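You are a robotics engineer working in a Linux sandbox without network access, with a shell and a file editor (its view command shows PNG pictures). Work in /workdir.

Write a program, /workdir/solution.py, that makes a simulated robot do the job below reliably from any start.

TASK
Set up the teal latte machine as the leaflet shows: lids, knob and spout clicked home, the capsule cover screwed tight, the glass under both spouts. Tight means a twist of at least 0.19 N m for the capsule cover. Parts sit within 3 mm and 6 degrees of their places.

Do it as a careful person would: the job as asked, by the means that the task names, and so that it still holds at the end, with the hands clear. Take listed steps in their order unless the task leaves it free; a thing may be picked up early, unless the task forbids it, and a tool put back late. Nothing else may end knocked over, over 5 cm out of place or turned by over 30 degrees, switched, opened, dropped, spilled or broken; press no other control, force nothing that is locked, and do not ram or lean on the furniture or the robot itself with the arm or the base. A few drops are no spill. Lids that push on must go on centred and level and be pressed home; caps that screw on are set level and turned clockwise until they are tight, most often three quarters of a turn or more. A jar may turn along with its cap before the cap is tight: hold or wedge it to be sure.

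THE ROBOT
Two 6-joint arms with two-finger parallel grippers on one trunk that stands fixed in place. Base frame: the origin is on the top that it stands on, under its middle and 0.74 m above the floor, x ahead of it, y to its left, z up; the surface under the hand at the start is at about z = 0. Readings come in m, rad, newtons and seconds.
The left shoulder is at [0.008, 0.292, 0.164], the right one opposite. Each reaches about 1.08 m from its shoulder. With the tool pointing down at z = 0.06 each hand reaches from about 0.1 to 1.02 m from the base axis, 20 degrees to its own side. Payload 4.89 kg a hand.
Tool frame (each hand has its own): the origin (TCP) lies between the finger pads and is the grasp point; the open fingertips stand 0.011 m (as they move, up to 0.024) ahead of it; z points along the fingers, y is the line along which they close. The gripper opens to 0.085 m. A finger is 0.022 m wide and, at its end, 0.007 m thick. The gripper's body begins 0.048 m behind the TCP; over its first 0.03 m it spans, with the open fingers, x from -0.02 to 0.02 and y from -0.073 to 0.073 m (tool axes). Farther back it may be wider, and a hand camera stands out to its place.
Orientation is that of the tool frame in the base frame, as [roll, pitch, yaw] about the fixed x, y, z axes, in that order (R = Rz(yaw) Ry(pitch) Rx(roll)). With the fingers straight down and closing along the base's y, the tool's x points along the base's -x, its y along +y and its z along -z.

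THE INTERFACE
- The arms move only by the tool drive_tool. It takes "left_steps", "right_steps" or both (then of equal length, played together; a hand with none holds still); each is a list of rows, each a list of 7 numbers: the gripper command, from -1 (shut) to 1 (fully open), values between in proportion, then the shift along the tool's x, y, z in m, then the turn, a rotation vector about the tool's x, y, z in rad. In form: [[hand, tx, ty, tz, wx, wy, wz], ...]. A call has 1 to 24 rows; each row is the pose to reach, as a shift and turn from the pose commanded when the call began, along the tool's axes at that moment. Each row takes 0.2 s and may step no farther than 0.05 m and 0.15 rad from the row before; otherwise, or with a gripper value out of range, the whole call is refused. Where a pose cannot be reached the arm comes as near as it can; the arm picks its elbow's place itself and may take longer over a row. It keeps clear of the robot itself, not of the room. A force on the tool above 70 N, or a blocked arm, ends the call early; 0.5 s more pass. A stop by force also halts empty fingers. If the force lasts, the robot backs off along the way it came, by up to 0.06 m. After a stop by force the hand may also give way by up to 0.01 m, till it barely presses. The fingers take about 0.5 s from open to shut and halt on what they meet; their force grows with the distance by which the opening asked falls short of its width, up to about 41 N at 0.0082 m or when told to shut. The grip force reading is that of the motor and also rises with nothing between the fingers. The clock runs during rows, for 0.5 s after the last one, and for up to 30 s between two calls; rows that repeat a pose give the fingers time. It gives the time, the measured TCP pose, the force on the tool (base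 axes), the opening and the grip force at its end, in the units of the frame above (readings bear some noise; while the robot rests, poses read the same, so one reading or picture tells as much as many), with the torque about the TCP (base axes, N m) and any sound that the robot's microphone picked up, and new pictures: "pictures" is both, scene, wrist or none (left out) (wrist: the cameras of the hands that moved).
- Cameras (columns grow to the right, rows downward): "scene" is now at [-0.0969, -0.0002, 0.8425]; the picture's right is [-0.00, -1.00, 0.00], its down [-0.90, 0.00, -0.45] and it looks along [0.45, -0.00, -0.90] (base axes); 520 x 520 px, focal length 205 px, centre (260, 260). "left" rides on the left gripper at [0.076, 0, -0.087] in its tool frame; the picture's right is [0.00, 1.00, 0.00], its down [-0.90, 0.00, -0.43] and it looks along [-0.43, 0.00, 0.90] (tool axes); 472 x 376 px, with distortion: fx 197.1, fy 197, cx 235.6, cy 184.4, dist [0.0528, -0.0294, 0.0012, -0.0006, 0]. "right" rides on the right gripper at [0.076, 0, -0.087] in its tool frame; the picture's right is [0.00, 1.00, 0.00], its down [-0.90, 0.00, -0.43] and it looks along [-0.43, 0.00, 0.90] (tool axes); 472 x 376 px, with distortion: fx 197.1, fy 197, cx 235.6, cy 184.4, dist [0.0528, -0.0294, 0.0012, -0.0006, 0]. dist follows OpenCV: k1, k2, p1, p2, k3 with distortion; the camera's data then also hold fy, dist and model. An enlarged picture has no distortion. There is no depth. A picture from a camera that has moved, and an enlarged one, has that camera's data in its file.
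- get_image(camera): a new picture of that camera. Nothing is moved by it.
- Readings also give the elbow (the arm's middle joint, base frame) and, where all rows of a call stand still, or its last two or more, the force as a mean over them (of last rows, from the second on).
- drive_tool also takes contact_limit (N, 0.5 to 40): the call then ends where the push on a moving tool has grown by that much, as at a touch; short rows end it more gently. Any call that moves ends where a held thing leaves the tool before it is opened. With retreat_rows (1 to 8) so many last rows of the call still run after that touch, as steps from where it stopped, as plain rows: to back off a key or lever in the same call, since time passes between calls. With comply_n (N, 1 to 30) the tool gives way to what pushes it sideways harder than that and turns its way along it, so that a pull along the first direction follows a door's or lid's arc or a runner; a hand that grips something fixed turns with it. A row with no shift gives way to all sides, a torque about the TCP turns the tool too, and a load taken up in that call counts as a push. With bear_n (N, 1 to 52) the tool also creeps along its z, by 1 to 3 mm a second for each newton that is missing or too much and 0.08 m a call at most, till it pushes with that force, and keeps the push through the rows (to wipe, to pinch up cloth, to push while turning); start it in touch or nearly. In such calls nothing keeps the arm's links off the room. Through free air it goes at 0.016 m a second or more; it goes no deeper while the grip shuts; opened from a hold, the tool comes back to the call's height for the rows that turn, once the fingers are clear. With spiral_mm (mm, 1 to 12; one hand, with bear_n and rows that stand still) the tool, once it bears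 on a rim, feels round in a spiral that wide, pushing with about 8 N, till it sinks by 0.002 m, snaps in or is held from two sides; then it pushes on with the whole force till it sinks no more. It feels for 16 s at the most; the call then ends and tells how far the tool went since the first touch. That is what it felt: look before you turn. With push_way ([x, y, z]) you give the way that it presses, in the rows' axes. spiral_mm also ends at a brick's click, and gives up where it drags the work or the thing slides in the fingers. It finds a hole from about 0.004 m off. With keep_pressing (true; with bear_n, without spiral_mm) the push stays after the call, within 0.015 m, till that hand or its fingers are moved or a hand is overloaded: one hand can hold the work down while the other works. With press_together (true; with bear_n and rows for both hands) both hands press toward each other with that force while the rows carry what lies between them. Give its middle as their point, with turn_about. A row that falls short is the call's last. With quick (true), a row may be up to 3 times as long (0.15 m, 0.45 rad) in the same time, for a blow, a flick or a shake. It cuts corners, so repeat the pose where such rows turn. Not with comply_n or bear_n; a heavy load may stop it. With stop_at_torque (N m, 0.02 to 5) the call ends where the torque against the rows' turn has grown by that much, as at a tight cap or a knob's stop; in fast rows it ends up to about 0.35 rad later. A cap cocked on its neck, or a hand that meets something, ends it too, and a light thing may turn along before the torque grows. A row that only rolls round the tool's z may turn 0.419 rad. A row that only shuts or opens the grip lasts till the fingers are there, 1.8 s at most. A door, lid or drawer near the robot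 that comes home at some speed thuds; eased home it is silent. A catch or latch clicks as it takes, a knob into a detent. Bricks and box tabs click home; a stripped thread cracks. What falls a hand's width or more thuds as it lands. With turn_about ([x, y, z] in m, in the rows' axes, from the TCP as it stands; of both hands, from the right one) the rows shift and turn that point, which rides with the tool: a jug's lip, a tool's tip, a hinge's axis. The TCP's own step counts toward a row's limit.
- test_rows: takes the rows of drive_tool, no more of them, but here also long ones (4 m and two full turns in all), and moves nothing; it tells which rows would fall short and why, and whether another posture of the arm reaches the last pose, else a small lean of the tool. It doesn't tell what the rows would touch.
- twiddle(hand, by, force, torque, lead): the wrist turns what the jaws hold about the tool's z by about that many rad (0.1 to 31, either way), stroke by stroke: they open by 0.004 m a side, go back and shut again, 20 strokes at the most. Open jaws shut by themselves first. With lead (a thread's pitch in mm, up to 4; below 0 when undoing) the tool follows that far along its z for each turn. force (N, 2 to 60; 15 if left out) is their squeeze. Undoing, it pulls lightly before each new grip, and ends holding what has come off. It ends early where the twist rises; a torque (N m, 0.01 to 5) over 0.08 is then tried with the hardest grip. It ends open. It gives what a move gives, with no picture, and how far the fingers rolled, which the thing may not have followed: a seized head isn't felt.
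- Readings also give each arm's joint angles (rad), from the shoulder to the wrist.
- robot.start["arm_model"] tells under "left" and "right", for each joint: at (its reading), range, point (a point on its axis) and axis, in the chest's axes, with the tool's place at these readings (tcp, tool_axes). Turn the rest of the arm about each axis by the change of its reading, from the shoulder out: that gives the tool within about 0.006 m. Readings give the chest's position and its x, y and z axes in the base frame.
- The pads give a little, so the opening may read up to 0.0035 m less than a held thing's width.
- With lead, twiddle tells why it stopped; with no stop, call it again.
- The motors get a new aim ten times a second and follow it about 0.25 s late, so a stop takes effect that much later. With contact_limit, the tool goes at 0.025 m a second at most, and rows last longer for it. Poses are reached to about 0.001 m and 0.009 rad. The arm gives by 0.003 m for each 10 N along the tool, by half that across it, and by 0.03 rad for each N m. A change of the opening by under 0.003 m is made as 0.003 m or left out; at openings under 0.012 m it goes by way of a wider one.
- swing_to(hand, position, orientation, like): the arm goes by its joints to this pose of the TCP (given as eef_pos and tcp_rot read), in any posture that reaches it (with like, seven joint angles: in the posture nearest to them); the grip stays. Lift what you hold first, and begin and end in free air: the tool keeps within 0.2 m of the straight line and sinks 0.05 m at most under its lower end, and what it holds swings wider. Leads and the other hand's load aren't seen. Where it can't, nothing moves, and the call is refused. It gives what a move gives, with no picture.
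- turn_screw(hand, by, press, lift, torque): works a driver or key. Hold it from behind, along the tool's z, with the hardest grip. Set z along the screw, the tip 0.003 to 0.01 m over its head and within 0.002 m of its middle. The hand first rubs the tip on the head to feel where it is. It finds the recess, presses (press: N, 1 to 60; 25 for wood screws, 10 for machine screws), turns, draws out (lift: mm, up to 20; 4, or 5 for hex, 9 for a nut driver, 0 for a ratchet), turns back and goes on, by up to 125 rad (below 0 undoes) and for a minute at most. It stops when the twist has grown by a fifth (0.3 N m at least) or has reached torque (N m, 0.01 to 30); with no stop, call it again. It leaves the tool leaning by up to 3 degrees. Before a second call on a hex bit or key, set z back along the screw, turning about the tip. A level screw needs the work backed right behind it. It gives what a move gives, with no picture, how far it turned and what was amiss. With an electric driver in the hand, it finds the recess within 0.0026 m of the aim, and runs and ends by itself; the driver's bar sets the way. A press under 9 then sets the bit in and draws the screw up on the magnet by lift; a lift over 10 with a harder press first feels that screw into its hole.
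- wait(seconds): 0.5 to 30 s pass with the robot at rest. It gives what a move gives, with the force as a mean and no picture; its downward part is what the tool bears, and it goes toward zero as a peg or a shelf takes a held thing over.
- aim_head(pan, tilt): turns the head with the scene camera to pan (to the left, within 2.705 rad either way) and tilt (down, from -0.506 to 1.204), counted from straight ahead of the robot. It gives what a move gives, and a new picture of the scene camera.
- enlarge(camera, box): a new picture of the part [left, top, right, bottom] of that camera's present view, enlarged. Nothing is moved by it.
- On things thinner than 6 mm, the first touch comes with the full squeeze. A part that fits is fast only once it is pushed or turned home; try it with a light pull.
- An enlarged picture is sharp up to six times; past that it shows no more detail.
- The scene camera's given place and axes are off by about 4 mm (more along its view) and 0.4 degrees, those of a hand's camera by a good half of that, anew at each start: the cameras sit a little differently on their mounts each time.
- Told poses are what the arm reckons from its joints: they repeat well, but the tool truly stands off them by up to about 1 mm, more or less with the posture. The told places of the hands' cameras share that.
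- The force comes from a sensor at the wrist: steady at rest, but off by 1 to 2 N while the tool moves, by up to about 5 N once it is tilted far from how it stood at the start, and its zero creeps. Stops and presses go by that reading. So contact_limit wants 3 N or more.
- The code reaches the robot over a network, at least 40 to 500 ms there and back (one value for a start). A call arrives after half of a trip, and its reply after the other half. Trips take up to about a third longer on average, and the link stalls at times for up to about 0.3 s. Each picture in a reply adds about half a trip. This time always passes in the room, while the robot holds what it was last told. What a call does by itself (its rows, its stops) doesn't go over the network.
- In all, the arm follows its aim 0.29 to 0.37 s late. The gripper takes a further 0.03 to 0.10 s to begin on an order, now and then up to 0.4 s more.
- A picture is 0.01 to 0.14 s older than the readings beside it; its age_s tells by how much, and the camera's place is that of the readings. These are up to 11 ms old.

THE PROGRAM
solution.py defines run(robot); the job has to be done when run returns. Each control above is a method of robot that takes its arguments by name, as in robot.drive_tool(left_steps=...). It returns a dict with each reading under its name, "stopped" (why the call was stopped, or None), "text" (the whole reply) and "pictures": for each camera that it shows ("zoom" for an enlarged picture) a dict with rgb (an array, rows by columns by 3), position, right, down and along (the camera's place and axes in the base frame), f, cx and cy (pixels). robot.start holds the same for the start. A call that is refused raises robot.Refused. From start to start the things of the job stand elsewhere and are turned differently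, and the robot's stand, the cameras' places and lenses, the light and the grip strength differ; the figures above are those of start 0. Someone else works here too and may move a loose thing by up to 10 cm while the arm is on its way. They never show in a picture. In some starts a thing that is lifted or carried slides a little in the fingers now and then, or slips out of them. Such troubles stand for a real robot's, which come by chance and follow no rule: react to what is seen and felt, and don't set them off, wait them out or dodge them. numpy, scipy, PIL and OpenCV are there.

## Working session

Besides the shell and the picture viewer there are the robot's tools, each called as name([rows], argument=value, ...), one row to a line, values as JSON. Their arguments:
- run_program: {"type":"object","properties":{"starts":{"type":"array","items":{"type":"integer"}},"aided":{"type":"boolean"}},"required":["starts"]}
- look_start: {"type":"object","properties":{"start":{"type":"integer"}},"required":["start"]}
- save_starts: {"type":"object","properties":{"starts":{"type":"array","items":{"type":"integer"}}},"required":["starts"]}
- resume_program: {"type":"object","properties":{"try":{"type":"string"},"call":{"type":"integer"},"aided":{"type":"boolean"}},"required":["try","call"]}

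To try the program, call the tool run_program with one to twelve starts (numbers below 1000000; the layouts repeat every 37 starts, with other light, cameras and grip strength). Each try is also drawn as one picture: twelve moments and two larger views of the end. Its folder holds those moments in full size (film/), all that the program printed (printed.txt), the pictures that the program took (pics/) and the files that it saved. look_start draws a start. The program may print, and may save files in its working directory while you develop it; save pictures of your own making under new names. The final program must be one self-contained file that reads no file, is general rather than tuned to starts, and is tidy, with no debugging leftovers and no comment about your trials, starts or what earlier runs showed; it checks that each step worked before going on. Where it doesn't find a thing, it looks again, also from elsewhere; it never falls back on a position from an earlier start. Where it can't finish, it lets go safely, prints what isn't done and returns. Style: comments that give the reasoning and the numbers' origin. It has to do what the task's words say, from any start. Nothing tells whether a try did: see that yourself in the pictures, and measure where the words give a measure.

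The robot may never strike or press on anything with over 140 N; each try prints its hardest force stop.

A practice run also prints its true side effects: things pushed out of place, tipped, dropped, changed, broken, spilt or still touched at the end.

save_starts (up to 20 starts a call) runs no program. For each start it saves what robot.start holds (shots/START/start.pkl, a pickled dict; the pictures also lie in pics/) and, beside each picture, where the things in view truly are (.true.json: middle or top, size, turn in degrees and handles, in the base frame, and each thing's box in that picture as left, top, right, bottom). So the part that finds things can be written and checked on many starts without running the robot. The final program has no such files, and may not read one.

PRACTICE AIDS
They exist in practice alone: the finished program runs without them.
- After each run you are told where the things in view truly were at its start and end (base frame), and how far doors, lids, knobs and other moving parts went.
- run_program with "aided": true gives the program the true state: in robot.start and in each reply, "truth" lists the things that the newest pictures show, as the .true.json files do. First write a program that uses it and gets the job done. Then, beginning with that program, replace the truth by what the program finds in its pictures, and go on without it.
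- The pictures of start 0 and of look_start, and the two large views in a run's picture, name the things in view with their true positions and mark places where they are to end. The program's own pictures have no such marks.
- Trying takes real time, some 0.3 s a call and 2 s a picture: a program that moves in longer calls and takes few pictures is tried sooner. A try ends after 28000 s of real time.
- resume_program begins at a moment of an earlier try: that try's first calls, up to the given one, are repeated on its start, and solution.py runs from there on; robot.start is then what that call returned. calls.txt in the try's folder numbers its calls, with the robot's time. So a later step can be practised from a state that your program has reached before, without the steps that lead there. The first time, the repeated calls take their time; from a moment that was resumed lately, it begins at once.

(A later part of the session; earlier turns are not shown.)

```bash
cd /workdir && cat src/f_arm.py src/g_cell.py
```

```text
# ------------------------------------------------------------------- arms

class Arm:
    """The kinematics of one arm, elbow up, with the lengths of robot.start['arm_model'].

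    The left arm is the mirror image of the right one, so both are worked out as a right arm.
    """
    UPPER, FORE, SHOULDER, ASIDE, WRIST, TOOL = .425, .392, .164, .134, .1, .2421
    # The joints' ranges less a reserve, and off the stretched elbow and the flat wrist, where small steps
    # of the tool ask for large ones of the joints. A tighter elbow would fold the wrist onto the shoulder.
    LOW = np.array([-2.9, -1.6, .3, -1.05, .4, -2.97])
    HIGH = np.array([2.9, 1.9, 2.74, 4.65, 2.74, 2.97])
    # Radii of the balls of links(): column, shoulder, upper arm, elbow, forearm, wrist.
    RADII = np.repeat([.078, .066, .058, .066, .048, .05], [3, 3, 6, 4, 6, 8])

    def __init__(self, base):
        self.mirror = np.array([1., -np.sign(base[1]), 1.])
        self.base = np.array([base[0], -abs(base[1]), self.SHOULDER])

    @staticmethod
    def _plane(pan):
        return np.c_[np.cos(pan), np.sin(pan), 0 * pan], np.c_[-np.sin(pan), np.cos(pan), 0 * pan]

    def solve(self, poses):
        """Joint angles for each of these tool poses; NaN where there are none."""
        poses = np.reshape(poses, (-1, 4, 4))
        x, z, tcp = (poses[:, :3, k] * self.mirror for k in (0, 2, 3))
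        wrist = tcp - self.TOOL * z - self.base
        with np.errstate(invalid='ignore'):
            pan = np.arctan2(wrist[:, 1], wrist[:, 0]) - np.arcsin(self.ASIDE / np.hypot(*wrist[:, :2].T))
            ahead, side = self._plane(pan)
            link = unit(np.cross(z, side))
            end = wrist - self.WRIST * link
            far, high = (end * ahead).sum(1), end[:, 2]
            elbow = np.arccos((far ** 2 + high ** 2 - self.UPPER ** 2 - self.FORE ** 2) / (2 * self.UPPER * self.FORE))
            lift = np.arctan2(far, high) - np.arctan2(self.FORE * np.sin(elbow), self.UPPER + self.FORE * np.cos(elbow))
            pitch = lift + elbow + math.pi / 2 - np.arctan2((link * ahead).sum(1), link[:, 2])
            roll = np.arctan2((x * np.cross(link, z)).sum(1), -(x * link).sum(1))
            joints = np.c_[pan, lift, elbow, wrap(pitch - 1.8) + 1.8, np.arccos((z * side).sum(1)), roll]
        joints[~((joints > self.LOW) & (joints < self.HIGH)).all(1)] = np.nan
        return joints

    def links(self, joints):
        """The tool poses, and the middles of the balls that fill the links, for these joints."""
        pan, lift, elbow, pitch, swing, roll = np.reshape(joints, (-1, 6)).T
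        ahead, side = self._plane(pan)

        def leaning(angle):
            return np.sin(angle)[:, None] * ahead + np.cos(angle)[:, None] * UP

        upper, fore = self.UPPER * leaning(lift), self.FORE * leaning(lift + elbow)
        link = leaning(lift + elbow + math.pi / 2 - pitch)
        z = np.cos(swing)[:, None] * side + np.sin(swing)[:, None] * np.cross(side, link)
        x = np.sin(roll)[:, None] * np.cross(link, z) - np.cos(roll)[:, None] * link
        end = upper + fore + self.ASIDE * side
        wrist = end + self.WRIST * link
        balls = ([0 * side + UP * d for d in (-.13, -.06, .01)] + [side * d for d in (.07, .115, .158)]
                 + [upper * k / 7 + .138 * side for k in range(1, 7)] + [upper + side * d for d in (.158, .11, .06, .01)]
                 + [upper + fore * k / 7 + .007 * side for k in range(1, 7)]
                 + [end - side * d for d in (.145, .095, .05)] + [end + link * d for d in (-.02, .04)]
                 + [wrist + z * d for d in (-.02, .02, .05)])
        poses = np.tile(np.eye(4), (len(pan), 1, 1))
        x, z = x * self.mirror, z * self.mirror
        poses[:, :3] = np.dstack([x, np.cross(z, x), z, (self.base + wrist) * self.mirror + self.TOOL * z])
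        return poses, (self.base + np.stack(balls, 1)) * self.mirror


def carried(poses, points):
    """These points of the tool frame, for each of the poses."""
    return points[:, :3] @ poses[:, :3, :3].transpose(0, 2, 1) + poses[:, None, :3, 3]


def block_gaps(points, frame, size):
    """Distance from each point to a block with rounded upright corners; negative inside."""
    local = np.abs((points - frame[:3, 3]) @ frame[:3, :3]) - size[:3]
    x, y, z = local[..., 0] + size[3], local[..., 1] + size[3], local[..., 2]
    side = np.hypot(np.maximum(x, 0), np.maximum(y, 0)) + np.minimum(np.maximum(x, y), 0) - size[3]
    return np.hypot(np.maximum(side, 0), np.maximum(z, 0)) + np.minimum(np.maximum(side, z), 0)


def blocks_of(places):
    return [(pose @ frame, size) for thing, pose in places.items() for frame, size in thing.shape.blocks]


def clearance(points, places):
    """Distance from each point to the nearest of these things."""
    return np.min([np.ones(points.shape[:-1])] + [block_gaps(points, *block) for block in blocks_of(places)], axis=0)


def ball_gaps(middles, radii, others, other_radii):
    """The least gap between two sets of balls, for each row."""
    squares = ((middles ** 2).sum(-1)[..., None] + (others ** 2).sum(-1)[..., None, :]
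               - 2 * middles @ np.swapaxes(others, -1, -2))
    return (np.sqrt(np.maximum(squares, 0)) - radii[:, None] - other_radii).min((-1, -2))


def small_steps(postures):
    return np.vstack([np.linspace(a, b, 2 + int(np.abs(b - a).max() / .025)) for a, b in zip(postures, postures[1:])])


class Space:
    """The room that one arm has, among the things at their places and beside the other arm."""
    FAR = .05

    def __init__(self, arm, places, other, other_joints):
        """With other_joints None, the other arm counts only with its fixed column."""
        self.arm = arm
        self.blocks = blocks_of(places)
        poses, links = other.links(np.zeros(6) if other_joints is None else other_joints)
        body = hand_balls(.085)[1]
        count = 3 if other_joints is None else None
        self.other = np.vstack([links[0], carried(poses, body)[0], poses[0, :3, 3]])[:count]
        # The robot itself refuses to come close to its other arm.
        self.other_radii = np.r_[other.RADII, body[:, 3], .055][:count] + .02
        # The shoulder sweeps low round the column. No way leads past a tall thing that stands there.
        swings = np.arange(-100, 101) * .025
        shoulders = arm.links(np.outer(arm.joints[0] + swings, (1, 0, 0, 0, 0, 0)))[1][:, 3:6]
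        gaps = (clearance(shoulders, places) - arm.RADII[3:6]).min(1)
        blocked = swings[gaps < min(6 * MM, gaps[100] - MM)]
        self.pans = arm.joints[0] + np.r_[blocked[blocked < 0].max(initial=-9), blocked[blocked > 0].min(initial=9)]

    def gaps(self, joints, width, load=None, landing=False):
        """The least free distance (FAR at the most, -1 out of reach) in each posture.

        load is (part, its pose in the tool). In landing, the fingers may come down close to
        what lies under them. The links, whose balls are rough, get 4 mm on top.
        """
        joints = np.reshape(joints, (-1, 6))
        gaps = np.full(len(joints), -1.)
        valid = np.isfinite(joints).all(1) & (joints[:, 0] > self.pans[0]) & (joints[:, 0] < self.pans[1])
        if not valid.any():
            return gaps
        poses, links = self.arm.links(joints[valid])
        fingers, body = hand_balls(round(width, 3))
        if load:
            hull = apply(load[1], load[0].shape.hull)
            fingers = np.vstack([fingers, np.c_[hull, np.full(len(hull), 2 * MM)]])
        groups = [(links[:, 6:], self.arm.RADII[6:] + 4 * MM, False),
                  (carried(poses, body), body[:, 3], False), (carried(poses, fingers), fingers[:, 3], landing)]
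        least = np.full(len(poses), self.FAR)
        for middles, radii, lands in groups:
            least = np.minimum(least, ball_gaps(middles, radii, self.other, self.other_radii))
            centre, lowest = middles.mean(1), (middles[..., 2] - radii).min(1)
            extent = (np.linalg.norm(middles - centre[:, None], axis=2) + radii).max(1)
            for frame, size in self.blocks:
                rows = block_gaps(centre, frame, size) - extent < least
                if lands:
                    rows &= lowest < frame[2, 3] + np.abs(frame[2, :3]) @ size[:3] - MM
                if rows.any():
                    least[rows] = np.minimum(least[rows], (block_gaps(middles[rows], frame, size) - radii).min(1))
        for middles, radii, _ in groups[1:]:
            least = np.minimum(least, ball_gaps(middles, radii, links[:, :20], self.arm.RADII[:20] + .01))
        folded = ball_gaps(links[:, 22:], self.arm.RADII[22:], links[:, :12], self.arm.RADII[:12] + .022)
        gaps[valid] = np.minimum(least, folded)
        return gaps

    def line_gaps(self, lines, width):
        """The least gap along each of these chains of tool poses, which lead to a part or away from it."""
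        joints = self.arm.solve(lines).reshape(len(lines), -1, 6)
        # A jump of a joint means that the wrist would have to unwind on the way.
        joints[~(np.abs(np.diff(joints, axis=1)).max((1, 2), initial=0) < 1)] = np.nan
        return self.gaps(joints, width, landing=True).reshape(len(lines), -1).min(1)

    def route(self, start, goal, width, load=None, floor=0.):
        """Joint angles, in small steps, of a free way between two postures; or None.

        The lowest way straight over the things, and over the floor, comes first: a load that
        slips then falls least far.
        """
        ends = np.array([start, goal])
        tight = self.gaps(ends, width, load) - 1.5 * MM
        if not np.isfinite(ends).all() or tight[1] < -1.5 * MM:
            return None
        poses = self.arm.links(ends)[0]

        def free(postures):
            """Away from its ends a way keeps 20 mm clear of everything."""
            away = np.linalg.norm(self.arm.links(postures)[0][:, None, :3, 3] - poses[:, :3, 3], axis=2)
            needed = np.minimum(.02, (tight + .1 * np.maximum(away - .03, 0)).min(1))
            return self.gaps(postures, width, load) >= needed

        def climb(end, height):
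            """The postures up from one end; a tilted hand may first draw back from under something."""
            pose = poses[end]
            rise = max(0, height - pose[2, 3]) * UP
            back = -.05 * unit(pose[:3, 2] * (1, 1, 0)) + min(.02, rise[2]) * UP
            for first in (rise / 4, back):
                way = np.vstack([ends[end], self.arm.solve([shift(*first + (rise - first[2] * UP) * k / 3) @ pose
                                                            for k in range(4)])])
                if np.isfinite(way).all() and free(small_steps(way)).all():
                    return way
            return ends[end:end + 1]

        for height in np.arange(max(floor, poses[:, 2, 3].min()), .56, .04):
            way = small_steps([*climb(0, height), *climb(1, height)[::-1]])
            if free(way[::4]).all() and free(way).all():
                return way
        return self.roam([list(climb(end, .3)) for end in (0, 1)], free)

    def roam(self, stems, free):
        """Grow a tree of free ways from each stem, towards chance postures, till the two meet."""
        chance = np.random.default_rng(0)
        trees = [[stem[:k + 1] for k in range(len(stem))] for stem in stems]

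        def grow(tree, target):
            way = min(tree, key=lambda way: norm((way[-1] - target) * (1, 1, 1, .5, .5, .2)))
            steps = small_steps([way[-1], target])
            count = int(np.argmin(np.r_[free(steps), False]))
            if count == len(steps) or count > 4:
                tree.append(way + [steps[-1 if count == len(steps) else count - 3]])
            return count == len(steps)

        for attempt in range(200):
            stray = chance.normal(0, (.4, .35, .45, .25, .25, .6))
            # The wrist makes up for shoulder and elbow, so that the hand stays about as level as it is.
            stray[3] += stray[1] + stray[2]
            target = stems[0][-1] + (stems[1][-1] - stems[0][-1]) * chance.uniform() + stray
            first, second = trees[::1 if attempt % 2 else -1]
            grow(first, np.clip(target, self.arm.LOW + .1, self.arm.HIGH - .1))
            if grow(second, first[-1][-1]):
                way, kept = trees[0][-1] + trees[1][-1][::-1], [0]
                while kept[-1] < len(way) - 1:
                    kept.append(next(k for k in range(len(way) - 1, kept[-1], -1)
                                     if k == kept[-1] + 1 or free(small_steps([way[kept[-1]], way[k]])).all()))
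                return small_steps([way[k] for k in kept])
        return None


# -------------------------------------------------------------- the robot

class Trouble(Exception):
    """A step has not worked; the text tells what was seen or felt."""


class Hand(Arm):
    """An arm with its latest readings, its camera, and what it holds: (part, its pose in the tool)."""

    def __init__(self, side, start):
        super().__init__(start['arm_model'][side]['point'][0])
        self.side = side
        self.opening = .085
        self.load = None
        self.read(start)
        self.camera = Camera(start['pictures'][side], self.pose)

    def read(self, reply):
        self.pose = shift(*reply[self.side + '_eef_pos'])
        self.pose[:3, :3] = Rotation.from_euler('xyz', reply[self.side + '_tcp_rot']).as_matrix()
        self.joints = np.delete(reply[self.side + '_joint angles'], 2)
        self.width = float(np.clip(reply[self.side + '_gripper_width'], 0, .085))
        self.force = np.array(reply[self.side + '_contact_force'], float)

    @property
    def load_pose(self):
        return self.pose @ self.load[1]

    @property
    def pads_yaw(self):
        """The heading of the pads' faces, across the line along which they close."""
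        return math.atan2(-self.pose[0, 1], self.pose[1, 1])

    def carrying_to(self, pose):
        """The tool pose that brings the load to this pose."""
        return pose @ inv(self.load[1])


class Camera:
    """A camera's lens and whole picture, and how it rides on its carrier: as told, and the correction to that."""

    def __init__(self, picture, carrier):
        self.whole = {key: picture[key] for key in ('rgb', 'f', 'cx', 'cy')}
        told = shift(*picture['position'])
        told[:3, :3] = Rotation.from_matrix(np.transpose([picture[k] for k in ('right', 'down', 'along')])).as_matrix()
        self.on_carrier = inv(carrier) @ told
        self.mount = np.zeros(6)


def eased(length):
    """Stops from 0 to 1 along a way that is this many full steps long, slower at both ends.

    The last stop comes twice: the arm lags by a third of a second, and readings are wanted at rest.
    """
    speeds = [min(1., .35 * (k + 1)) for k in range(int(length / 2) + 3)]
    count = next(n for n in range(1, len(speeds) + 1) if 2 * sum(speeds[:n]) >= length)
    steps = np.array(speeds[:count] + speeds[count - 1::-1] + [0])
    return np.cumsum(steps) / steps.sum()


class Cell:
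    """The robot, and where the things are thought to be."""

    def __init__(self, robot):
        self.robot = robot
        self.hands = [Hand('left', robot.start), Hand('right', robot.start)]
        self.scene = Camera(robot.start['pictures']['scene'], np.eye(4))
        self.places = {BENCH: np.eye(4), MAST: np.eye(4)}
        self.seated = []
        # The parts that have fallen at some time, and so may lie in any attitude.
        self.dropped = set()
        # (thing, pose) for where a missing thing may be: still to be looked at, and looked at in vain.
        self.hunches, self.tried = [], []
        # Where to search first. The arms' feet hide most from the scene camera.
        self.trail = [hand.base * hand.mirror for hand in self.hands]
        # Whether the part in work has clicked home or has been screwed tight.
        self.fast = False
        # After one hard stop, every move is made slowly and ends at a touch.
        self.wary = False

    def call(self, control, **arguments):
        try:
            reply = getattr(self.robot, control)(**arguments)
        except self.robot.Refused as refusal:
            raise Trouble(f'{control} was refused: {refusal}') from refusal
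        for hand in self.hands:
            if hand.side + '_eef_pos' in reply:
                hand.read(reply)
        self.fast |= 'snap' in reply['text']
        self.wary |= 'passed its limit' in str(reply['stopped'])
        for hand in self.hands:
            # Shut on a load, the fingers stand some 8 mm wider than they are asked to.
            gone = 'left the tool' in str(reply['stopped']) and hand.side + '_steps' in arguments
            if hand.load and (gone or hand.width < hand.opening + MM):
                part, pose, hand.load = hand.load[0], hand.load_pose, None
                # It has fallen into its seat, if it was over that, or else onto the bench.
                seat = self.places[part.host] @ part.seat if part.host in self.places else np.eye(4)
                over = norm(seat[:2, 3] - pose[:2, 3]) < .03
                self.dropped.add(part)
                self.lose(part, standing(*pose[:2, 3], yaw_of(pose), over * seat[2, 3]))
                raise Trouble(f'the {part.name} has slipped out of the fingers')
        return reply

    def other(self, hand):
        return self.hands[hand is self.hands[0]]

    def missing(self):
        held = [hand.load[0] for hand in self.hands if hand.load]
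        return [thing for thing in (MACHINE, BLOCK, *PARTS) if thing not in (*self.places, *self.seated, *held)]

    def attitudes(self, things):
        """(thing, rest, span of headings) for each way in which these things may stand or lie."""
        return [(thing, *rest) for thing in things for rest in thing.rests + thing.falls * (thing in self.dropped)]

    def lose(self, thing, pose):
        """Give up a thing's place, with those of the parts on it, and search from this pose on."""
        stuck = [part for part in IN_BLOCK if part not in self.seated]
        for lost in (thing, *{MACHINE: self.seated, BLOCK: stuck}.get(thing, ())):
            self.places.pop(lost, None)
        self.hunches.append((thing, pose))
        self.trail = [pose[:3, 3]]

    def open_hunches(self):
        """The hunches that are still worth a look; the block's holes count among them."""
        holes = [(part, self.places[BLOCK] @ hole) for part, hole in IN_BLOCK.items()
                 if BLOCK in self.places and part not in self.dropped]
        return [(thing, pose) for thing, pose in holes + self.hunches
                if thing in self.missing() and vacant(thing, pose, self.places)
                and not any(other is thing and alike(thing, pose, there) for other, there in self.tried)]

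    def with_seated(self, places):
        """Add to these places those of the parts that sit on the machine."""
        for part in self.seated:
            if part.host in places:
                places.setdefault(part, places[part.host] @ part.seat)
        return places

    def space(self, hand, beside=True):
        """The hand's room among all that is known or suspected, with the other arm beside it or not."""
        places = self.with_seated({**dict(self.open_hunches()[::-1]), **self.places})
        return Space(hand, places, self.other(hand), self.other(hand).joints if beside else None)

    def drive(self, hand, poses, **options):
        """Play these tool poses as rows. Gives the last reply, at the first stop at the latest."""
        origin = hand.pose
        for first in range(0, len(poses), 24):
            steps = [inv(origin) @ pose for pose in poses[first:first + 24]]
            rows = [[hand.opening / .0425 - 1, *map(float, step[:3, 3]), *map(float, rotvec(step))] for step in steps]
            reply = self.call('drive_tool', **{hand.side + '_steps': rows}, **options)
            if reply['stopped']:
                break
            origin = origin @ steps[-1]
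        return reply

    def line(self, hand, goal, step=.02, **options):
        """Go straight to the goal, by at most this step (m) a row."""
        way = inv(hand.pose) @ goal
        length = max(norm(way[:3, 3]) / step, norm(rotvec(way)) / .1)
        return self.drive(hand, [between(hand.pose, goal, share) for share in eased(length)], **options)

    def go(self, hand, goal, step=.02, **options):
        """Go straight to the goal, where nothing should be in the way."""
        self.arrive(hand, goal, self.line(hand, goal, step, **(self.guard() | options)))

    def guard(self):
        """15 N is well above what the wrist's sensor is off by in a tilted, moving hand."""
        return dict(contact_limit=15) if self.wary else {}

    def arrive(self, hand, goal, reply):
        if reply['stopped']:
            raise Trouble(f'the {hand.side} hand was {reply["stopped"].split(";")[0]}')
        if norm(hand.pose[:3, 3] - goal[:3, 3]) > .01:
            raise Trouble(f'the {hand.side} hand fell short of its goal')

    def settle(self, hand, goal, point=(0, 0, 0), within=.2 * MM):
        """Work off what the joints' play leaves between the goal and this point of the tool."""
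        for _ in range(4):
            if norm((apply(goal, point) - apply(hand.pose, point))[:2]) < within:
                break
            self.go(hand, goal)

    def jaws(self, hand, opening):
        hand.opening = float(np.clip(opening, 0, .085))
        self.drive(hand, [hand.pose] * 2)

    def route(self, hand, joints):
        """While a thing's place isn't known, the hand keeps above the tallest."""
        return self.space(hand).route(hand.joints, joints, hand.width, hand.load, .25 * bool(self.missing()))

    def travel(self, hand, goal, feeling=0.):
        """Go to this tool pose, or to these joint angles, by a way that is clear of everything.

        Within the distance 'feeling' of the goal the hand goes slowly and stops at a touch.
        """
        joints = goal if goal.ndim == 1 else hand.solve(goal)[0]
        if np.abs(joints - hand.joints).max() < .01:
            return
        way = self.route(hand, joints)
        if way is None:
            raise Trouble(f'no free way for the {hand.side} hand')
        points = hand.links(way)[0][:, :3, 3]
        near = np.argmax(np.linalg.norm(points - points[-1], axis=1) < feeling) if feeling else len(way)
        for stretch, guard in ((way[:near + 1], self.guard()), (way[near:], dict(contact_limit=8))):
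            if len(stretch) > 1:
                self.follow(hand, stretch, guard)

    def follow(self, hand, way, guard):
        poses = hand.links(way)[0]
        # Rows may step 0.05 m and 0.15 rad; a load is carried more gently.
        lengths = [max(norm(b[:3, 3] - a[:3, 3]) / (.03 if hand.load else .04), norm(rotvec(inv(a) @ b)) / .125)
                   for a, b in zip(poses, poses[1:])]
        along = np.r_[0, np.cumsum(lengths)]
        stops = eased(along[-1]) * along[-1]
        rows = hand.links(np.transpose([np.interp(stops, along, q) for q in way.T]))[0]
        self.arrive(hand, poses[-1], self.drive(hand, rows, **guard))

    def outlook(self, hand, joints=None, picture=None):
        """What this hand's camera (None: the scene camera) has in sight, as the arm stands or with these joints.

        Without a picture it serves to work out what would show.
        """
        camera, carrier, shapes, balls = hand.camera if hand else self.scene, np.eye(4), [], []
        for each in self.hands:
            supposed = each is hand and joints is not None
            poses, links = each.links(joints if supposed else each.joints)
            pose = poses[0] if supposed else each.pose
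            carrier = pose if each is hand else carrier
            balls.append(np.c_[links[0], each.RADII])
            shapes.append((hand_shape(round(each.width, 3)), pose))
            if each.load:
                shapes.append((each.load[0].shape, pose @ each.load[1]))
        return View(picture or camera.whole, carrier @ camera.on_carrier, camera.mount,
                    self.places, shapes, np.vstack(balls))

    def look(self, hand, points, margin=.012):
        """A picture by this hand's camera (None: the scene camera), enlarged to these points and a margin (m)."""
        view = self.outlook(hand)
        in_camera = apply(inv(view.pose), points)
        pixels, pad = view.pixels(in_camera), margin * view.f / max(in_camera[:, 2].min(), .05)
        low, high = np.clip(pixels.min(0) - pad, 0, view.size), np.clip(pixels.max(0) + pad, 0, view.size)
        # Enlarging by more than six shows no more detail.
        span = view.size * np.clip(((high - low) / view.size).max(), 1 / 6, 1)
        corner = np.clip((low + high - span) / 2, 0, view.size - span)
        box = [int(round(edge)) for edge in (*corner, *(corner + span))]
        reply = self.call('enlarge', camera=hand.side if hand else 'scene', box=box)
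        return self.outlook(hand, picture=reply['pictures']['zoom'])
```

```bash
cd /workdir && cat src/h_plan.py src/i_look.py
```

```text
# --------------------------------------------------------------- planning

# rest: the idle arm's joints. tool: the pose, in the part's frame, of the grip as it is turned for taking.
# spot: where on the bench the part goes (None: into its seat), spin: how it is turned there.
Plan = namedtuple('Plan', 'cost part hand rest grip tool spot spin')

# Room between each finger and a part, on the way to it and from it.
PLAY = 6 * MM
# The tray is let into its bay this far out, so that the fingers stay in front of the machine.
TRAY_OUT = 26 * MM
# An idle arm holds its hand high: (pan in degrees towards the middle, lift, elbow).
RESTS = np.array([(pan * DEG, lift, elbow, lift + elbow, math.pi / 2, 0) for pan, lift, elbow in
                  ((0, -.25, 1.7), (0, -.7, 1.95), (-25, -.25, 1.7), (-25, -.7, 1.95), (20, -.15, 1.55), (25, -.7, 1.95),
                   (0, -.15, 1.35), (0, -1.05, 2.05), (25, -1.05, 2.05), (50, -1.05, 2.05), (20, .15, .9),
                   (45, -.1, 1.), (45, .25, .75), (45, -.4, 1.1), (60, -.05, .75), (60, .3, .5), (75, 0, .6))])


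def opened(width):
    return min(.085, width + 2 * PLAY)


def chain(corners, count):
    """Poses along the straight lines between these."""
    return [corners[0]] + [between(a, b, k / count) for a, b in zip(corners, corners[1:]) for k in range(1, count + 1)]


def hover(part, pose, tool):
    """The tool above its grip on a part, with the fingertips 35 mm higher than the part."""
    tool = pose @ tool
    return raised(tool, part.shape.heights(pose)[1] + .035 - apply(tool, (0, 0, fingertip(.085)))[2])


def backed(tool):
    """The tool drawn back so far that its fingers are clear of what they held."""
    return tool @ shift(z=-.05)


class Planner(Cell):
    """Works out which hand takes a part, how, and what has to make way first."""

    def __init__(self, robot):
        super().__init__(robot)
        self.failures = Counter()

    def loose(self, places):
        return {part: places[part] for part in PARTS if part in places and part not in self.seated + list(IN_BLOCK)}

    def seat_of(self, part, host=None):
        """Where the hand lets go of a part, by its host's place or by this pose of the host."""
        seat = (self.places[part.host] if host is None else host) @ part.seat
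        return seat @ shift(y=-TRAY_OUT) if part is TRAY else seat

    def way_in(self, part, goal):
        """A part's poses on its way to a goal: where it is looked at, just before it enters, and there."""
        def off(front, height):
            return shift(*self.places.get(MACHINE, goal)[:3, :3] @ (0, -front, height)) @ goal

        if on_bench(part, goal):
            return [raised(goal, .04), raised(goal, 4 * MM), goal]
        if part is GLASS:
            # It slides in from the front, sinking as it goes: the milk spout passes only 5 mm over its rim.
            return [off(.08, 4.5 * MM), off(0, 2 * MM), goal]
        # The hand is too tall to lift the grid straight over the tray, under the machine's head.
        return [off(.02 * (part is GRID), part.depth + .035), off(0, part.depth + 3 * MM), goal]

    def tray_push(self, hand, places):
        """The shut fingers' poses above the tray's front, before it, and where it is home; or None."""
        machine, fingers = self.places[MACHINE], hand_balls(0)[0]
        ways = []
        for lean, spin in itertools.product((12, 22), (0, 45, -45, 90, -90)):
            tool = tool_at((3 * MM, 0, .018), 90 * DEG, lean * DEG, 0) @ turn(z=spin * DEG)
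            middles = apply(tool, fingers[:, :3])
            foremost = (middles[:, 1] + fingers[:, 3])[middles[:, 2] < .032].max()
            ways.append([machine @ shift(0, -.082 - foremost - front, height) @ tool
                         for front, height in ((TRAY_OUT + 6 * MM, .05), (TRAY_OUT + 6 * MM, 0), (0, 0))])
        space = Space(hand, without(places, TRAY), self.other(hand), None)
        gaps = space.line_gaps([chain(way, 3) for way in ways], 0)
        return ways[gaps.argmax()] if gaps.max() > 3 * MM else None

    def fingertip_press(self, hand, part):
        """The shut fingers' poses above a part's top and on it; or None."""
        top, ways = apply(self.places[part], (0, 0, part.height)), []
        for tilt, yaw in itertools.product((0, 12, -12, 25, -25), range(0, 360, 30)):
            # A tilted hand presses with the lower corner of its pads, 11 mm off their middle.
            tool = tool_at(top, yaw * DEG, tilt * DEG, 0) @ shift(x=-11 * MM * np.sign(tilt))
            ways.append([raised(tool, .03), tool])
        gaps = Space(hand, without(self.places, part), self.other(hand), self.other(hand).joints).line_gaps(ways, 0)
        costs = np.arange(len(ways)) // 12 + .2 * np.abs(hand.solve([way[0] for way in ways]) - hand.joints).sum(1)
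        costs = np.where(gaps > 3 * MM, costs + .01 / np.maximum(gaps, 1e-4), np.inf)
        return ways[costs.argmin()] if np.isfinite(costs.min()) else None

    def rests(self, hand):
        """The postures in which this arm may idle, its present one first."""
        rests = RESTS[self.space(hand, beside=False).gaps(RESTS, .085, hand.load) > .012]
        return sorted(rests, key=lambda rest: np.abs(rest - hand.joints).max() > .05) or [hand.joints]

    def options(self, part, pose, grips, places, line):
        """For each hand and each grip that has room along line(tool): the cost, the part's turn, and the line.

        'pose' is where the part is when it is taken or let go.
        """
        spaces = {hand: Space(hand, without(places, part), self.other(hand), None) for hand in self.hands}
        out = {}
        for grip in grips:
            # The fingers come from above, and they close level on a part that lies.
            rises = [(pose @ spin @ grip.tool)[2] for spin in part.turns]
            spins = [spin for spin, rise in zip(part.turns, rises)
                     if rise[2] < -.3 and (abs(rise[1]) < .1 or not fallen(pose))]
            lines = [line(spin @ grip.tool) for spin in spins]
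            for hand in self.hands if lines else ():
                gaps = spaces[hand].line_gaps(lines, opened(grip.width))
                pan, _, elbow, _, _, roll = hand.solve([poses[-1] for poses in lines]).T
                strain = .15 * np.abs(roll) + 3 * np.maximum(np.abs(elbow - 1.7) - .7, 0) + 1.5 * np.maximum(pan - .8, 0)
                costs = np.where(gaps > 2.5 * MM, .02 / np.maximum(gaps, 1e-4) + strain, np.inf)
                best = costs.argmin()
                if np.isfinite(costs[best]):
                    out[hand, grip] = costs[best], spins[best], lines[best]
        return out

    def takes(self, part, places):
        pose = places[part]
        return self.options(part, pose, part.fallen_grips if fallen(pose) else part.grips, places,
                            lambda tool: chain([hover(part, pose, tool), pose @ tool], 3))

    def puts(self, part, goal, places, takes):
        """The options for bringing a part to a goal, among these pairs of a hand and a grip."""
        way = chain(self.way_in(part, goal), 3)
        hulls = np.array([apply(pose, part.shape.hull) for pose in way])
        if clearance(hulls, self.loose(without(places, part))).min() < 4 * MM:
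            return {}
        if not on_bench(part, goal):
            # The cover is turned about the tool's axis, and a push across that axis bends the wrist.
            steepest = 0 if part is COVER else 15 if part.catch and part not in IN_BLOCK else 90
            hands = [hand for hand in self.hands if part is not TRAY or self.tray_push(hand, places)]
            takes = [(hand, grip) for hand, grip in takes if hand in hands and grip.tilt <= steepest]
        out = self.options(part, goal, dict.fromkeys(grip for _, grip in takes), places,
                           lambda tool: [pose @ tool for pose in way] + [backed(goal @ tool)])
        return {pair: out[pair] for pair in takes if pair in out}

    def plan(self, part, spot=None, taken=None):
        """The best way to bring a part to this spot, or else to its seat; or None.

        It is taken from its place, unless it has been taken by an earlier plan.
        """
        goal = self.seat_of(part) if spot is None else spot
        takes = ({(taken.hand, taken.grip): (0, taken.tool @ inv(taken.grip.tool), [taken.hand.pose])} if taken
                 else self.takes(part, self.places))
        plans, beside = [], {}
        for (hand, grip), put in self.puts(part, goal, self.places, takes).items():
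            if hand not in beside:
                beside[hand] = [(rest, Space(hand, {}, self.other(hand), rest)) for rest in self.rests(self.other(hand))]
            take = takes[hand, grip]
            cost = take[0] + put[0] + grip.cost + self.failures[hand, grip] ** 2 + self.failures[hand, part]
            joints = hand.solve(take[2] + put[2])
            clear = ((order, rest) for order, (rest, space) in enumerate(beside[hand])
                     if space.gaps(joints, .085).min() > 5 * MM)
            plans += [Plan(cost + .3 * order, part, hand, rest, grip, take[1] @ grip.tool, spot, put[1] @ inv(take[1]))
                      for order, rest in itertools.islice(clear, 2)]
        for plan in sorted(plans, key=lambda plan: plan.cost)[:8]:
            hand = plan.hand
            above, entry = hand.solve([takes[hand, plan.grip][2][0], self.way_in(part, goal @ plan.spin)[0] @ plan.tool])
            there, back = (Space(hand, places, self.other(hand), plan.rest)
                           for places in (self.places, without(self.places, part)))
            if ((taken or there.route(hand.joints, above, .085) is not None)
                    and back.route(above, entry, plan.grip.width, (part, inv(plan.tool))) is not None):
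                return plan
        return None

    def spots(self, part, here, rest):
        """Poses in which a part may wait on the bench in this rest, the roomiest and those nearest to 'here' first."""
        if part in IN_BLOCK and not fallen(rest):
            # It can't stand, but in its hole.
            for yaw in range(0, 360, 45) if BLOCK in self.places else ():
                yield self.places[BLOCK] @ shift(*IN_BLOCK[part][:3, 3]) @ turn(z=yaw * DEG)
            return
        radius = np.hypot(*apply(rest, part.shape.hull)[:, :2].T).max()
        points = np.array([(x, y, .01) for x in np.arange(.1, .53, .02) for y in np.arange(-.44, .47, .02)])
        room = clearance(points, without(self.places, part, BENCH)) - radius
        for hand in self.hands:
            # The shoulder sweeps 0.22 m round the arm's foot.
            room = np.minimum(room, np.hypot(*(points - hand.base * hand.mirror)[:, :2].T) - .2 - radius / 2)
        # The lane in front of the bay stays free for the tray, the grid and the glass.
        machine = self.places.get(MACHINE, np.eye(4))
        u, v = apply(inv(machine), points)[:, :2].T
        room = np.minimum(room, np.maximum(np.abs(u) - .06, -v - .17) - radius)
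        away = np.hypot(*(points - here[:3, 3])[:, :2].T)
        merit = np.minimum(room, .07) - .04 * away
        yaws = (0, 90, 45, -45, 180, -90, 135, -135)[:8 if fallen(rest) else 4 if len(part.turns) < 3 else 1]
        for _ in range(5):
            best = points[merit.argmax()]
            if room[merit.argmax()] < .015:
                return
            for yaw in yaws:
                yield standing(*best[:2], yaw_of(machine) + yaw * DEG) @ rest
            merit[np.hypot(*(points - best)[:, :2].T) < .07] = -1

    def aside(self, part, helps, rest=np.eye(4)):
        """A plan that sets a loose part down on a free spot where it helps; or None."""
        takes = self.takes(part, self.places)
        for spot in self.spots(part, self.places[part], rest) if takes else ():
            if self.puts(part, spot, self.places, takes) and helps({**self.places, part: spot}):
                if plan := self.plan(part, spot):
                    return plan
        return None

    def parking(self, hand):
        """A pose on the bench at which this hand can set down what it holds; or None."""
        part, held = hand.load[0], (hand, Grip(inv(hand.load[1]), hand.width, 0, 0))
        for rest in [np.eye(4)] + [rest for rest, _ in part.falls]:
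            for spot in self.spots(part, hand.load_pose, rest):
                for _, spin, _ in self.puts(part, spot, self.places, [held]).values():
                    if self.route(hand, hand.solve(hand.carrying_to(self.way_in(part, spot @ spin)[0]))[0]) is not None:
                        return spot @ spin
        return None

    def reaches(self, part, goal, places):
        """Whether one grip serves both to take a part and to bring it to a goal."""
        return bool(self.puts(part, goal, places, self.takes(part, places)))

    def righting(self, part, twice=True):
        """A plan that turns a fallen part towards its feet, or else lays it where that can be done; or None."""
        def onward(places):
            supposed = copy.copy(self)
            supposed.places = places
            return supposed.plan(part) or supposed.righting(part, False)

        lean = lean_of(self.places[part])
        for rest in sorted([np.eye(4)] + [rest for rest, _ in part.falls], key=lean_of):
            if lean_of(rest) < lean - .1:
                plan = self.aside(part, bool, rest)
            else:
                plan = twice and lean_of(rest) < lean + .1 and self.aside(part, onward, rest)
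            if plan:
                return plan
        return None

    def detour(self, part):
        """A plan for a move to a free spot that brings this part nearer to its seat; or None.

        The part itself may wait there, turned for a better grip, or what stands in its way.
        """
        goal = self.seat_of(part)

        def direct(places):
            return self.reaches(part, goal, places)

        def by_a_spot(places):
            return bool(self.takes(part, places)
                        and self.puts(part, goal, places, list(itertools.product(self.hands, part.grips))))

        if fallen(self.places[part]):
            plan = self.righting(part)
        else:
            plan = part not in IN_BLOCK and by_a_spot(self.places) and self.aside(part, direct)
        if plan:
            return plan
        # What is in the way shows when the loose parts are put back, the farthest first, on a bare bench.
        loose = self.loose(without(self.places, part))
        places, blocking = without(self.places, *loose), []
        works = direct if direct(places) else by_a_spot
        ends = np.array([self.places[part][:2, 3], goal[:2, 3]])
        nearest = sorted(loose, key=lambda other: np.hypot(*(ends - loose[other][:2, 3]).T).min())
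        for other in nearest[::-1] if works(places) else ():
            if works({**places, other: loose[other]}):
                places[other] = loose[other]
            else:
                blocking.insert(0, other)
        # If those are hemmed in themselves, their neighbours go first.
        for other in blocking + [other for other in nearest[:4] if blocking and other not in blocking]:
            plan = self.aside(other, lambda after: works({**places, other: after[other]}))
            if plan:
                return plan
        return None


# -------------------------------------------------------------- surveying

# A square of the bench, to be searched in one picture, and the places of such squares.
PATCH = Thing('patch', Shape().mark(110, 110, 0, 10).mark(55, 55, 0, 10))
PATCHES = [shift(x, y) for x in (.1, .3, .5) for y in (-.42, -.22, -.02, .18, .36, .54)]
# From this merit on, a guess is worth a close look.
HUNCH = .33


class Surveyor(Planner):
    """Finds the things: the scene camera gives hunches, which a hand's camera confirms."""

    def __init__(self, robot):
        super().__init__(robot)
        self.ready = False
        self.unfound = set()

    def retire(self, *hands):
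        for hand in hands:
            self.travel(hand, self.rests(hand)[0])

    # --- looking

    def middle_view(self):
        """The scene camera's view of the middle of the bench, up to the leaflet's height."""
        return self.look(None, [(x, y, z) for x, z in ((.2, 0), (.72, .38)) for y in (-.3, .32)], 0)

    def tiles(self):
        """The scene camera's view of the whole bench, in six pictures that overlap."""
        return [self.look(None, [(x + a, y + b, 0) for a in (-.17, .17) for b in (-.19, .19)], 0)
                for x in (.15, .45) for y in (-.34, .02, .38)]

    def glance(self, thing, pose, hands, margin):
        """A picture of a thing by the first of these cameras that has it in sight as it stands; or None."""
        for hand in hands:
            view = self.outlook(hand)
            sight = view.pose[:3, 3] - pose[:3, 3]
            # At six times, a hand's camera has 1.8 pixels to the millimetre at 0.65 m.
            near = hand is None or norm(sight) < min(.65, 1.5 * sight[2])
            if near and visible(view, thing.shape, pose) > (.6 if thing is MACHINE else .9):
                return self.look(hand, apply(pose, thing.shape.hull), margin)
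        return None

    def eye_at(self, hand, point, distance, heading, slant):
        """The tool pose from which the hand's camera looks at this point, this far off the vertical.

        The point is put 15 degrees above the picture's middle, where the fingers don't hide it.
        """
        sight = unit(hand.camera.on_carrier[:3, :3] @ (0, -math.tan(15 * DEG), 1))
        tool = turn(z=heading) @ turn(y=math.pi - slant + math.asin(-sight[0]))
        return shift(*point) @ tool @ shift(*-(hand.camera.on_carrier[:3, 3] + distance * sight))

    def go_and_see(self, hand, thing, pose, margin, headings=np.arange(8) * 45 * DEG, distance=.38):
        """A picture of a thing from the place that shows most of it for the least way; or None."""
        self.retire(self.other(hand))
        points = apply(pose, thing.shape.hull)
        # Seen from 24 degrees off the vertical, both the top and the sides of a thing show well.
        slants, headings = np.transpose(list(itertools.product(np.array([24, 12, 36]) * DEG, headings)))
        joints = hand.solve([self.eye_at(hand, (points.min(0) + points.max(0)) / 2, distance, heading, slant)
                             for slant, heading in zip(slants, headings)])
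        free = self.space(hand).gaps(joints, hand.width, hand.load) > .025
        ways = np.abs(joints - hand.joints) @ (1, 1, 1, .5, .5, .3) + 4 * np.abs(slants - 24 * DEG)
        merits = {k: visible(self.outlook(hand, joints[k]), thing.shape, pose) - .02 * ways[k]
                  for k in np.flatnonzero(free)}
        for k in sorted(merits, key=merits.get, reverse=True)[:3]:
            if merits[k] > .2 and self.route(hand, joints[k]) is not None:
                self.travel(hand, joints[k])
                return self.look(hand, points, margin)
        return None

    def close_look(self, thing, pose, margin):
        """A picture of a thing by a hand's camera, a free and near one if it can be; or None."""
        hands = sorted(self.hands, key=lambda hand: (bool(hand.load), norm(hand.base * hand.mirror - pose[:3, 3])))
        return (self.glance(thing, pose, hands, margin)
                or next(filter(None, (self.go_and_see(hand, thing, pose, margin) for hand in hands)), None))

    # --- the cameras' mounts

    def calibrate(self, hand):
        """Find how the hand's camera really sits, from views of the machine from three sides."""
        machine = self.places[MACHINE]
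        headings = yaw_of(machine) + (90 - hand.mirror[1] * np.array([0, -80, 80])) * DEG
        views = list(filter(None, (self.go_and_see(hand, MACHINE, machine, .02, heading + np.array([0, -.3, .3]), .33)
                                   for heading in headings)))
        terms = [(view, MACHINE.shape, lambda x, view=view: inv(view.told @ nudge(x[6:])) @ machine @ nudge(x[:6]))
                 for view in views]
        spread = np.r_[(10, 10, .3, .03, .03, 1.5) * MM_DEG, (3.5, 3.5, 3.5, .25, .25, .25) * MM_DEG]
        x = fit(terms, spread, (20, 14, 10, 7, 5, 3, 2, 1.2, .8, .8))[0]
        hand.camera.mount[:] = x[6:]
        self.places[MACHINE] = machine @ nudge(x[:6])
        mets = [refit(view, MACHINE.shape, self.places[MACHINE], WITH_PLAY, (1, .8))[1] for view in views]
        if len(views) < 2 or min(mets) < .35:
            raise Trouble(f'the {hand.side} camera does not show the machine where it was found')

    def get_bearings(self):
        """Find the machine and the leaflet, and by the machine how the three cameras sit."""
        for thing in (MACHINE, LEAFLET, ROOM):
            self.places.pop(thing, None)
        views = [self.middle_view()]
        for hand in (*self.hands, None):
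            for worth, thing, pose in candidates(self.attitudes([MACHINE, LEAFLET]), views):
                if worth > FOUND and vacant(thing, pose, self.places):
                    self.places.setdefault(thing, pose)
            if MACHINE in self.places and LEAFLET in self.places:
                break
            if hand is None:
                raise Trouble('the machine and its leaflet are not both in sight')
            self.retire(hand)
            views = [self.middle_view(), self.look(hand, [(.2, -.5, 0), (.2, .5, 0), (.7, 0, .4)], 0)]
        self.places[ROOM] = self.places[LEAFLET]
        # The hunches keep the shoulders off the tall things while the hands go round the machine.
        self.hunches = []
        self.suspect(self.tiles())
        for hand in self.hands:
            self.calibrate(hand)
        self.retire(*self.hands)
        view, machine = self.middle_view(), self.places[MACHINE]
        mount, met = fit([(view, MACHINE.shape, lambda x: inv(view.told @ nudge(x)) @ machine)],
                         (4, 4, 6, .4, .4, .4) * MM_DEG, (20, 14, 8, 5, 3, 2, 1.2, 1))
        if met < .4:
            raise Trouble('the scene camera does not show the machine where the hands saw it')
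        self.scene.mount[:] = mount
        self.places[ROOM] = self.places[LEAFLET] = refit(
            view, LEAFLET.shape, self.places[LEAFLET], (6, 6, .5, .05, .05, .5) * MM_DEG, (10, 7, 5, 3, 2))[0]
        self.ready = True

    # --- keeping track

    def suspect(self, views):
        self.hunches += [(thing, pose) for worth, thing, pose in candidates(self.attitudes(self.missing()), views)
                         if worth > HUNCH]

    def review(self):
        """Someone else works here too: see that what stands loose, and is in sight, has stayed where it was."""
        for thing, pose in without(self.places, BENCH, MAST, LEAFLET, ROOM).items():
            view = on_bench(thing, pose) and self.glance(thing, pose, [*self.hands, None], .015)
            if view:
                found, met, _ = judge([view], thing, pose)
                if met < .4 or norm(found[:3, 3] - pose[:3, 3]) > 5 * MM:
                    self.lose(thing, pose)

    def follow_hunches(self):
        """Take a close look at each hunch, and keep what that shows."""
        while hunches := self.open_hunches():
            thing, pose = hunches[0]
            view = self.close_look(thing, pose, .04)
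            self.tried.append((thing, pose))
            if not view:
                continue
            view.places = without(self.with_seated({**self.places, thing: pose}), thing)
            worth, thing, found = identify(view, self.attitudes(self.missing()), (thing, pose))
            # Far from the picture's middle, only a very good fit is taken without a second look.
            aside = norm((middle_of(thing, found) - middle_of(*hunches[0]))[:2, 3]) > .015
            if worth > (.7 if aside else FOUND):
                self.places[thing] = found
                self.with_seated(self.places)
            elif aside and worth > HUNCH:
                self.hunches.insert(0, (thing, found))

    def survey(self, part):
        """Know where everything is. What has been searched for in vain is searched for again when its turn comes."""
        if self.ready:
            self.review()
        else:
            self.get_bearings()
        self.follow_hunches()
        sought = set(self.missing()) - self.unfound | {MACHINE, part}
        for patch in [None] + sorted(PATCHES, key=lambda patch: min(norm(patch[:3, 3] - point) for point in self.trail)):
            if not sought & set(self.missing()):
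                break
            if patch is None:
                self.retire(*[hand for hand in self.hands if not hand.load])
            self.suspect([self.middle_view(), *self.tiles()] if patch is None
                         else list(filter(None, [self.close_look(PATCH, patch, .03)])))
            self.follow_hunches()
        self.hunches, self.tried, self.unfound = [], [], set(self.missing())
        for thing in {MACHINE, part} & self.unfound:
            # Next time it is also looked for lying down.
            self.dropped.add(thing)
            self.failures[thing] += 1
            raise Trouble(f'the {thing.name} is nowhere to be seen')
```

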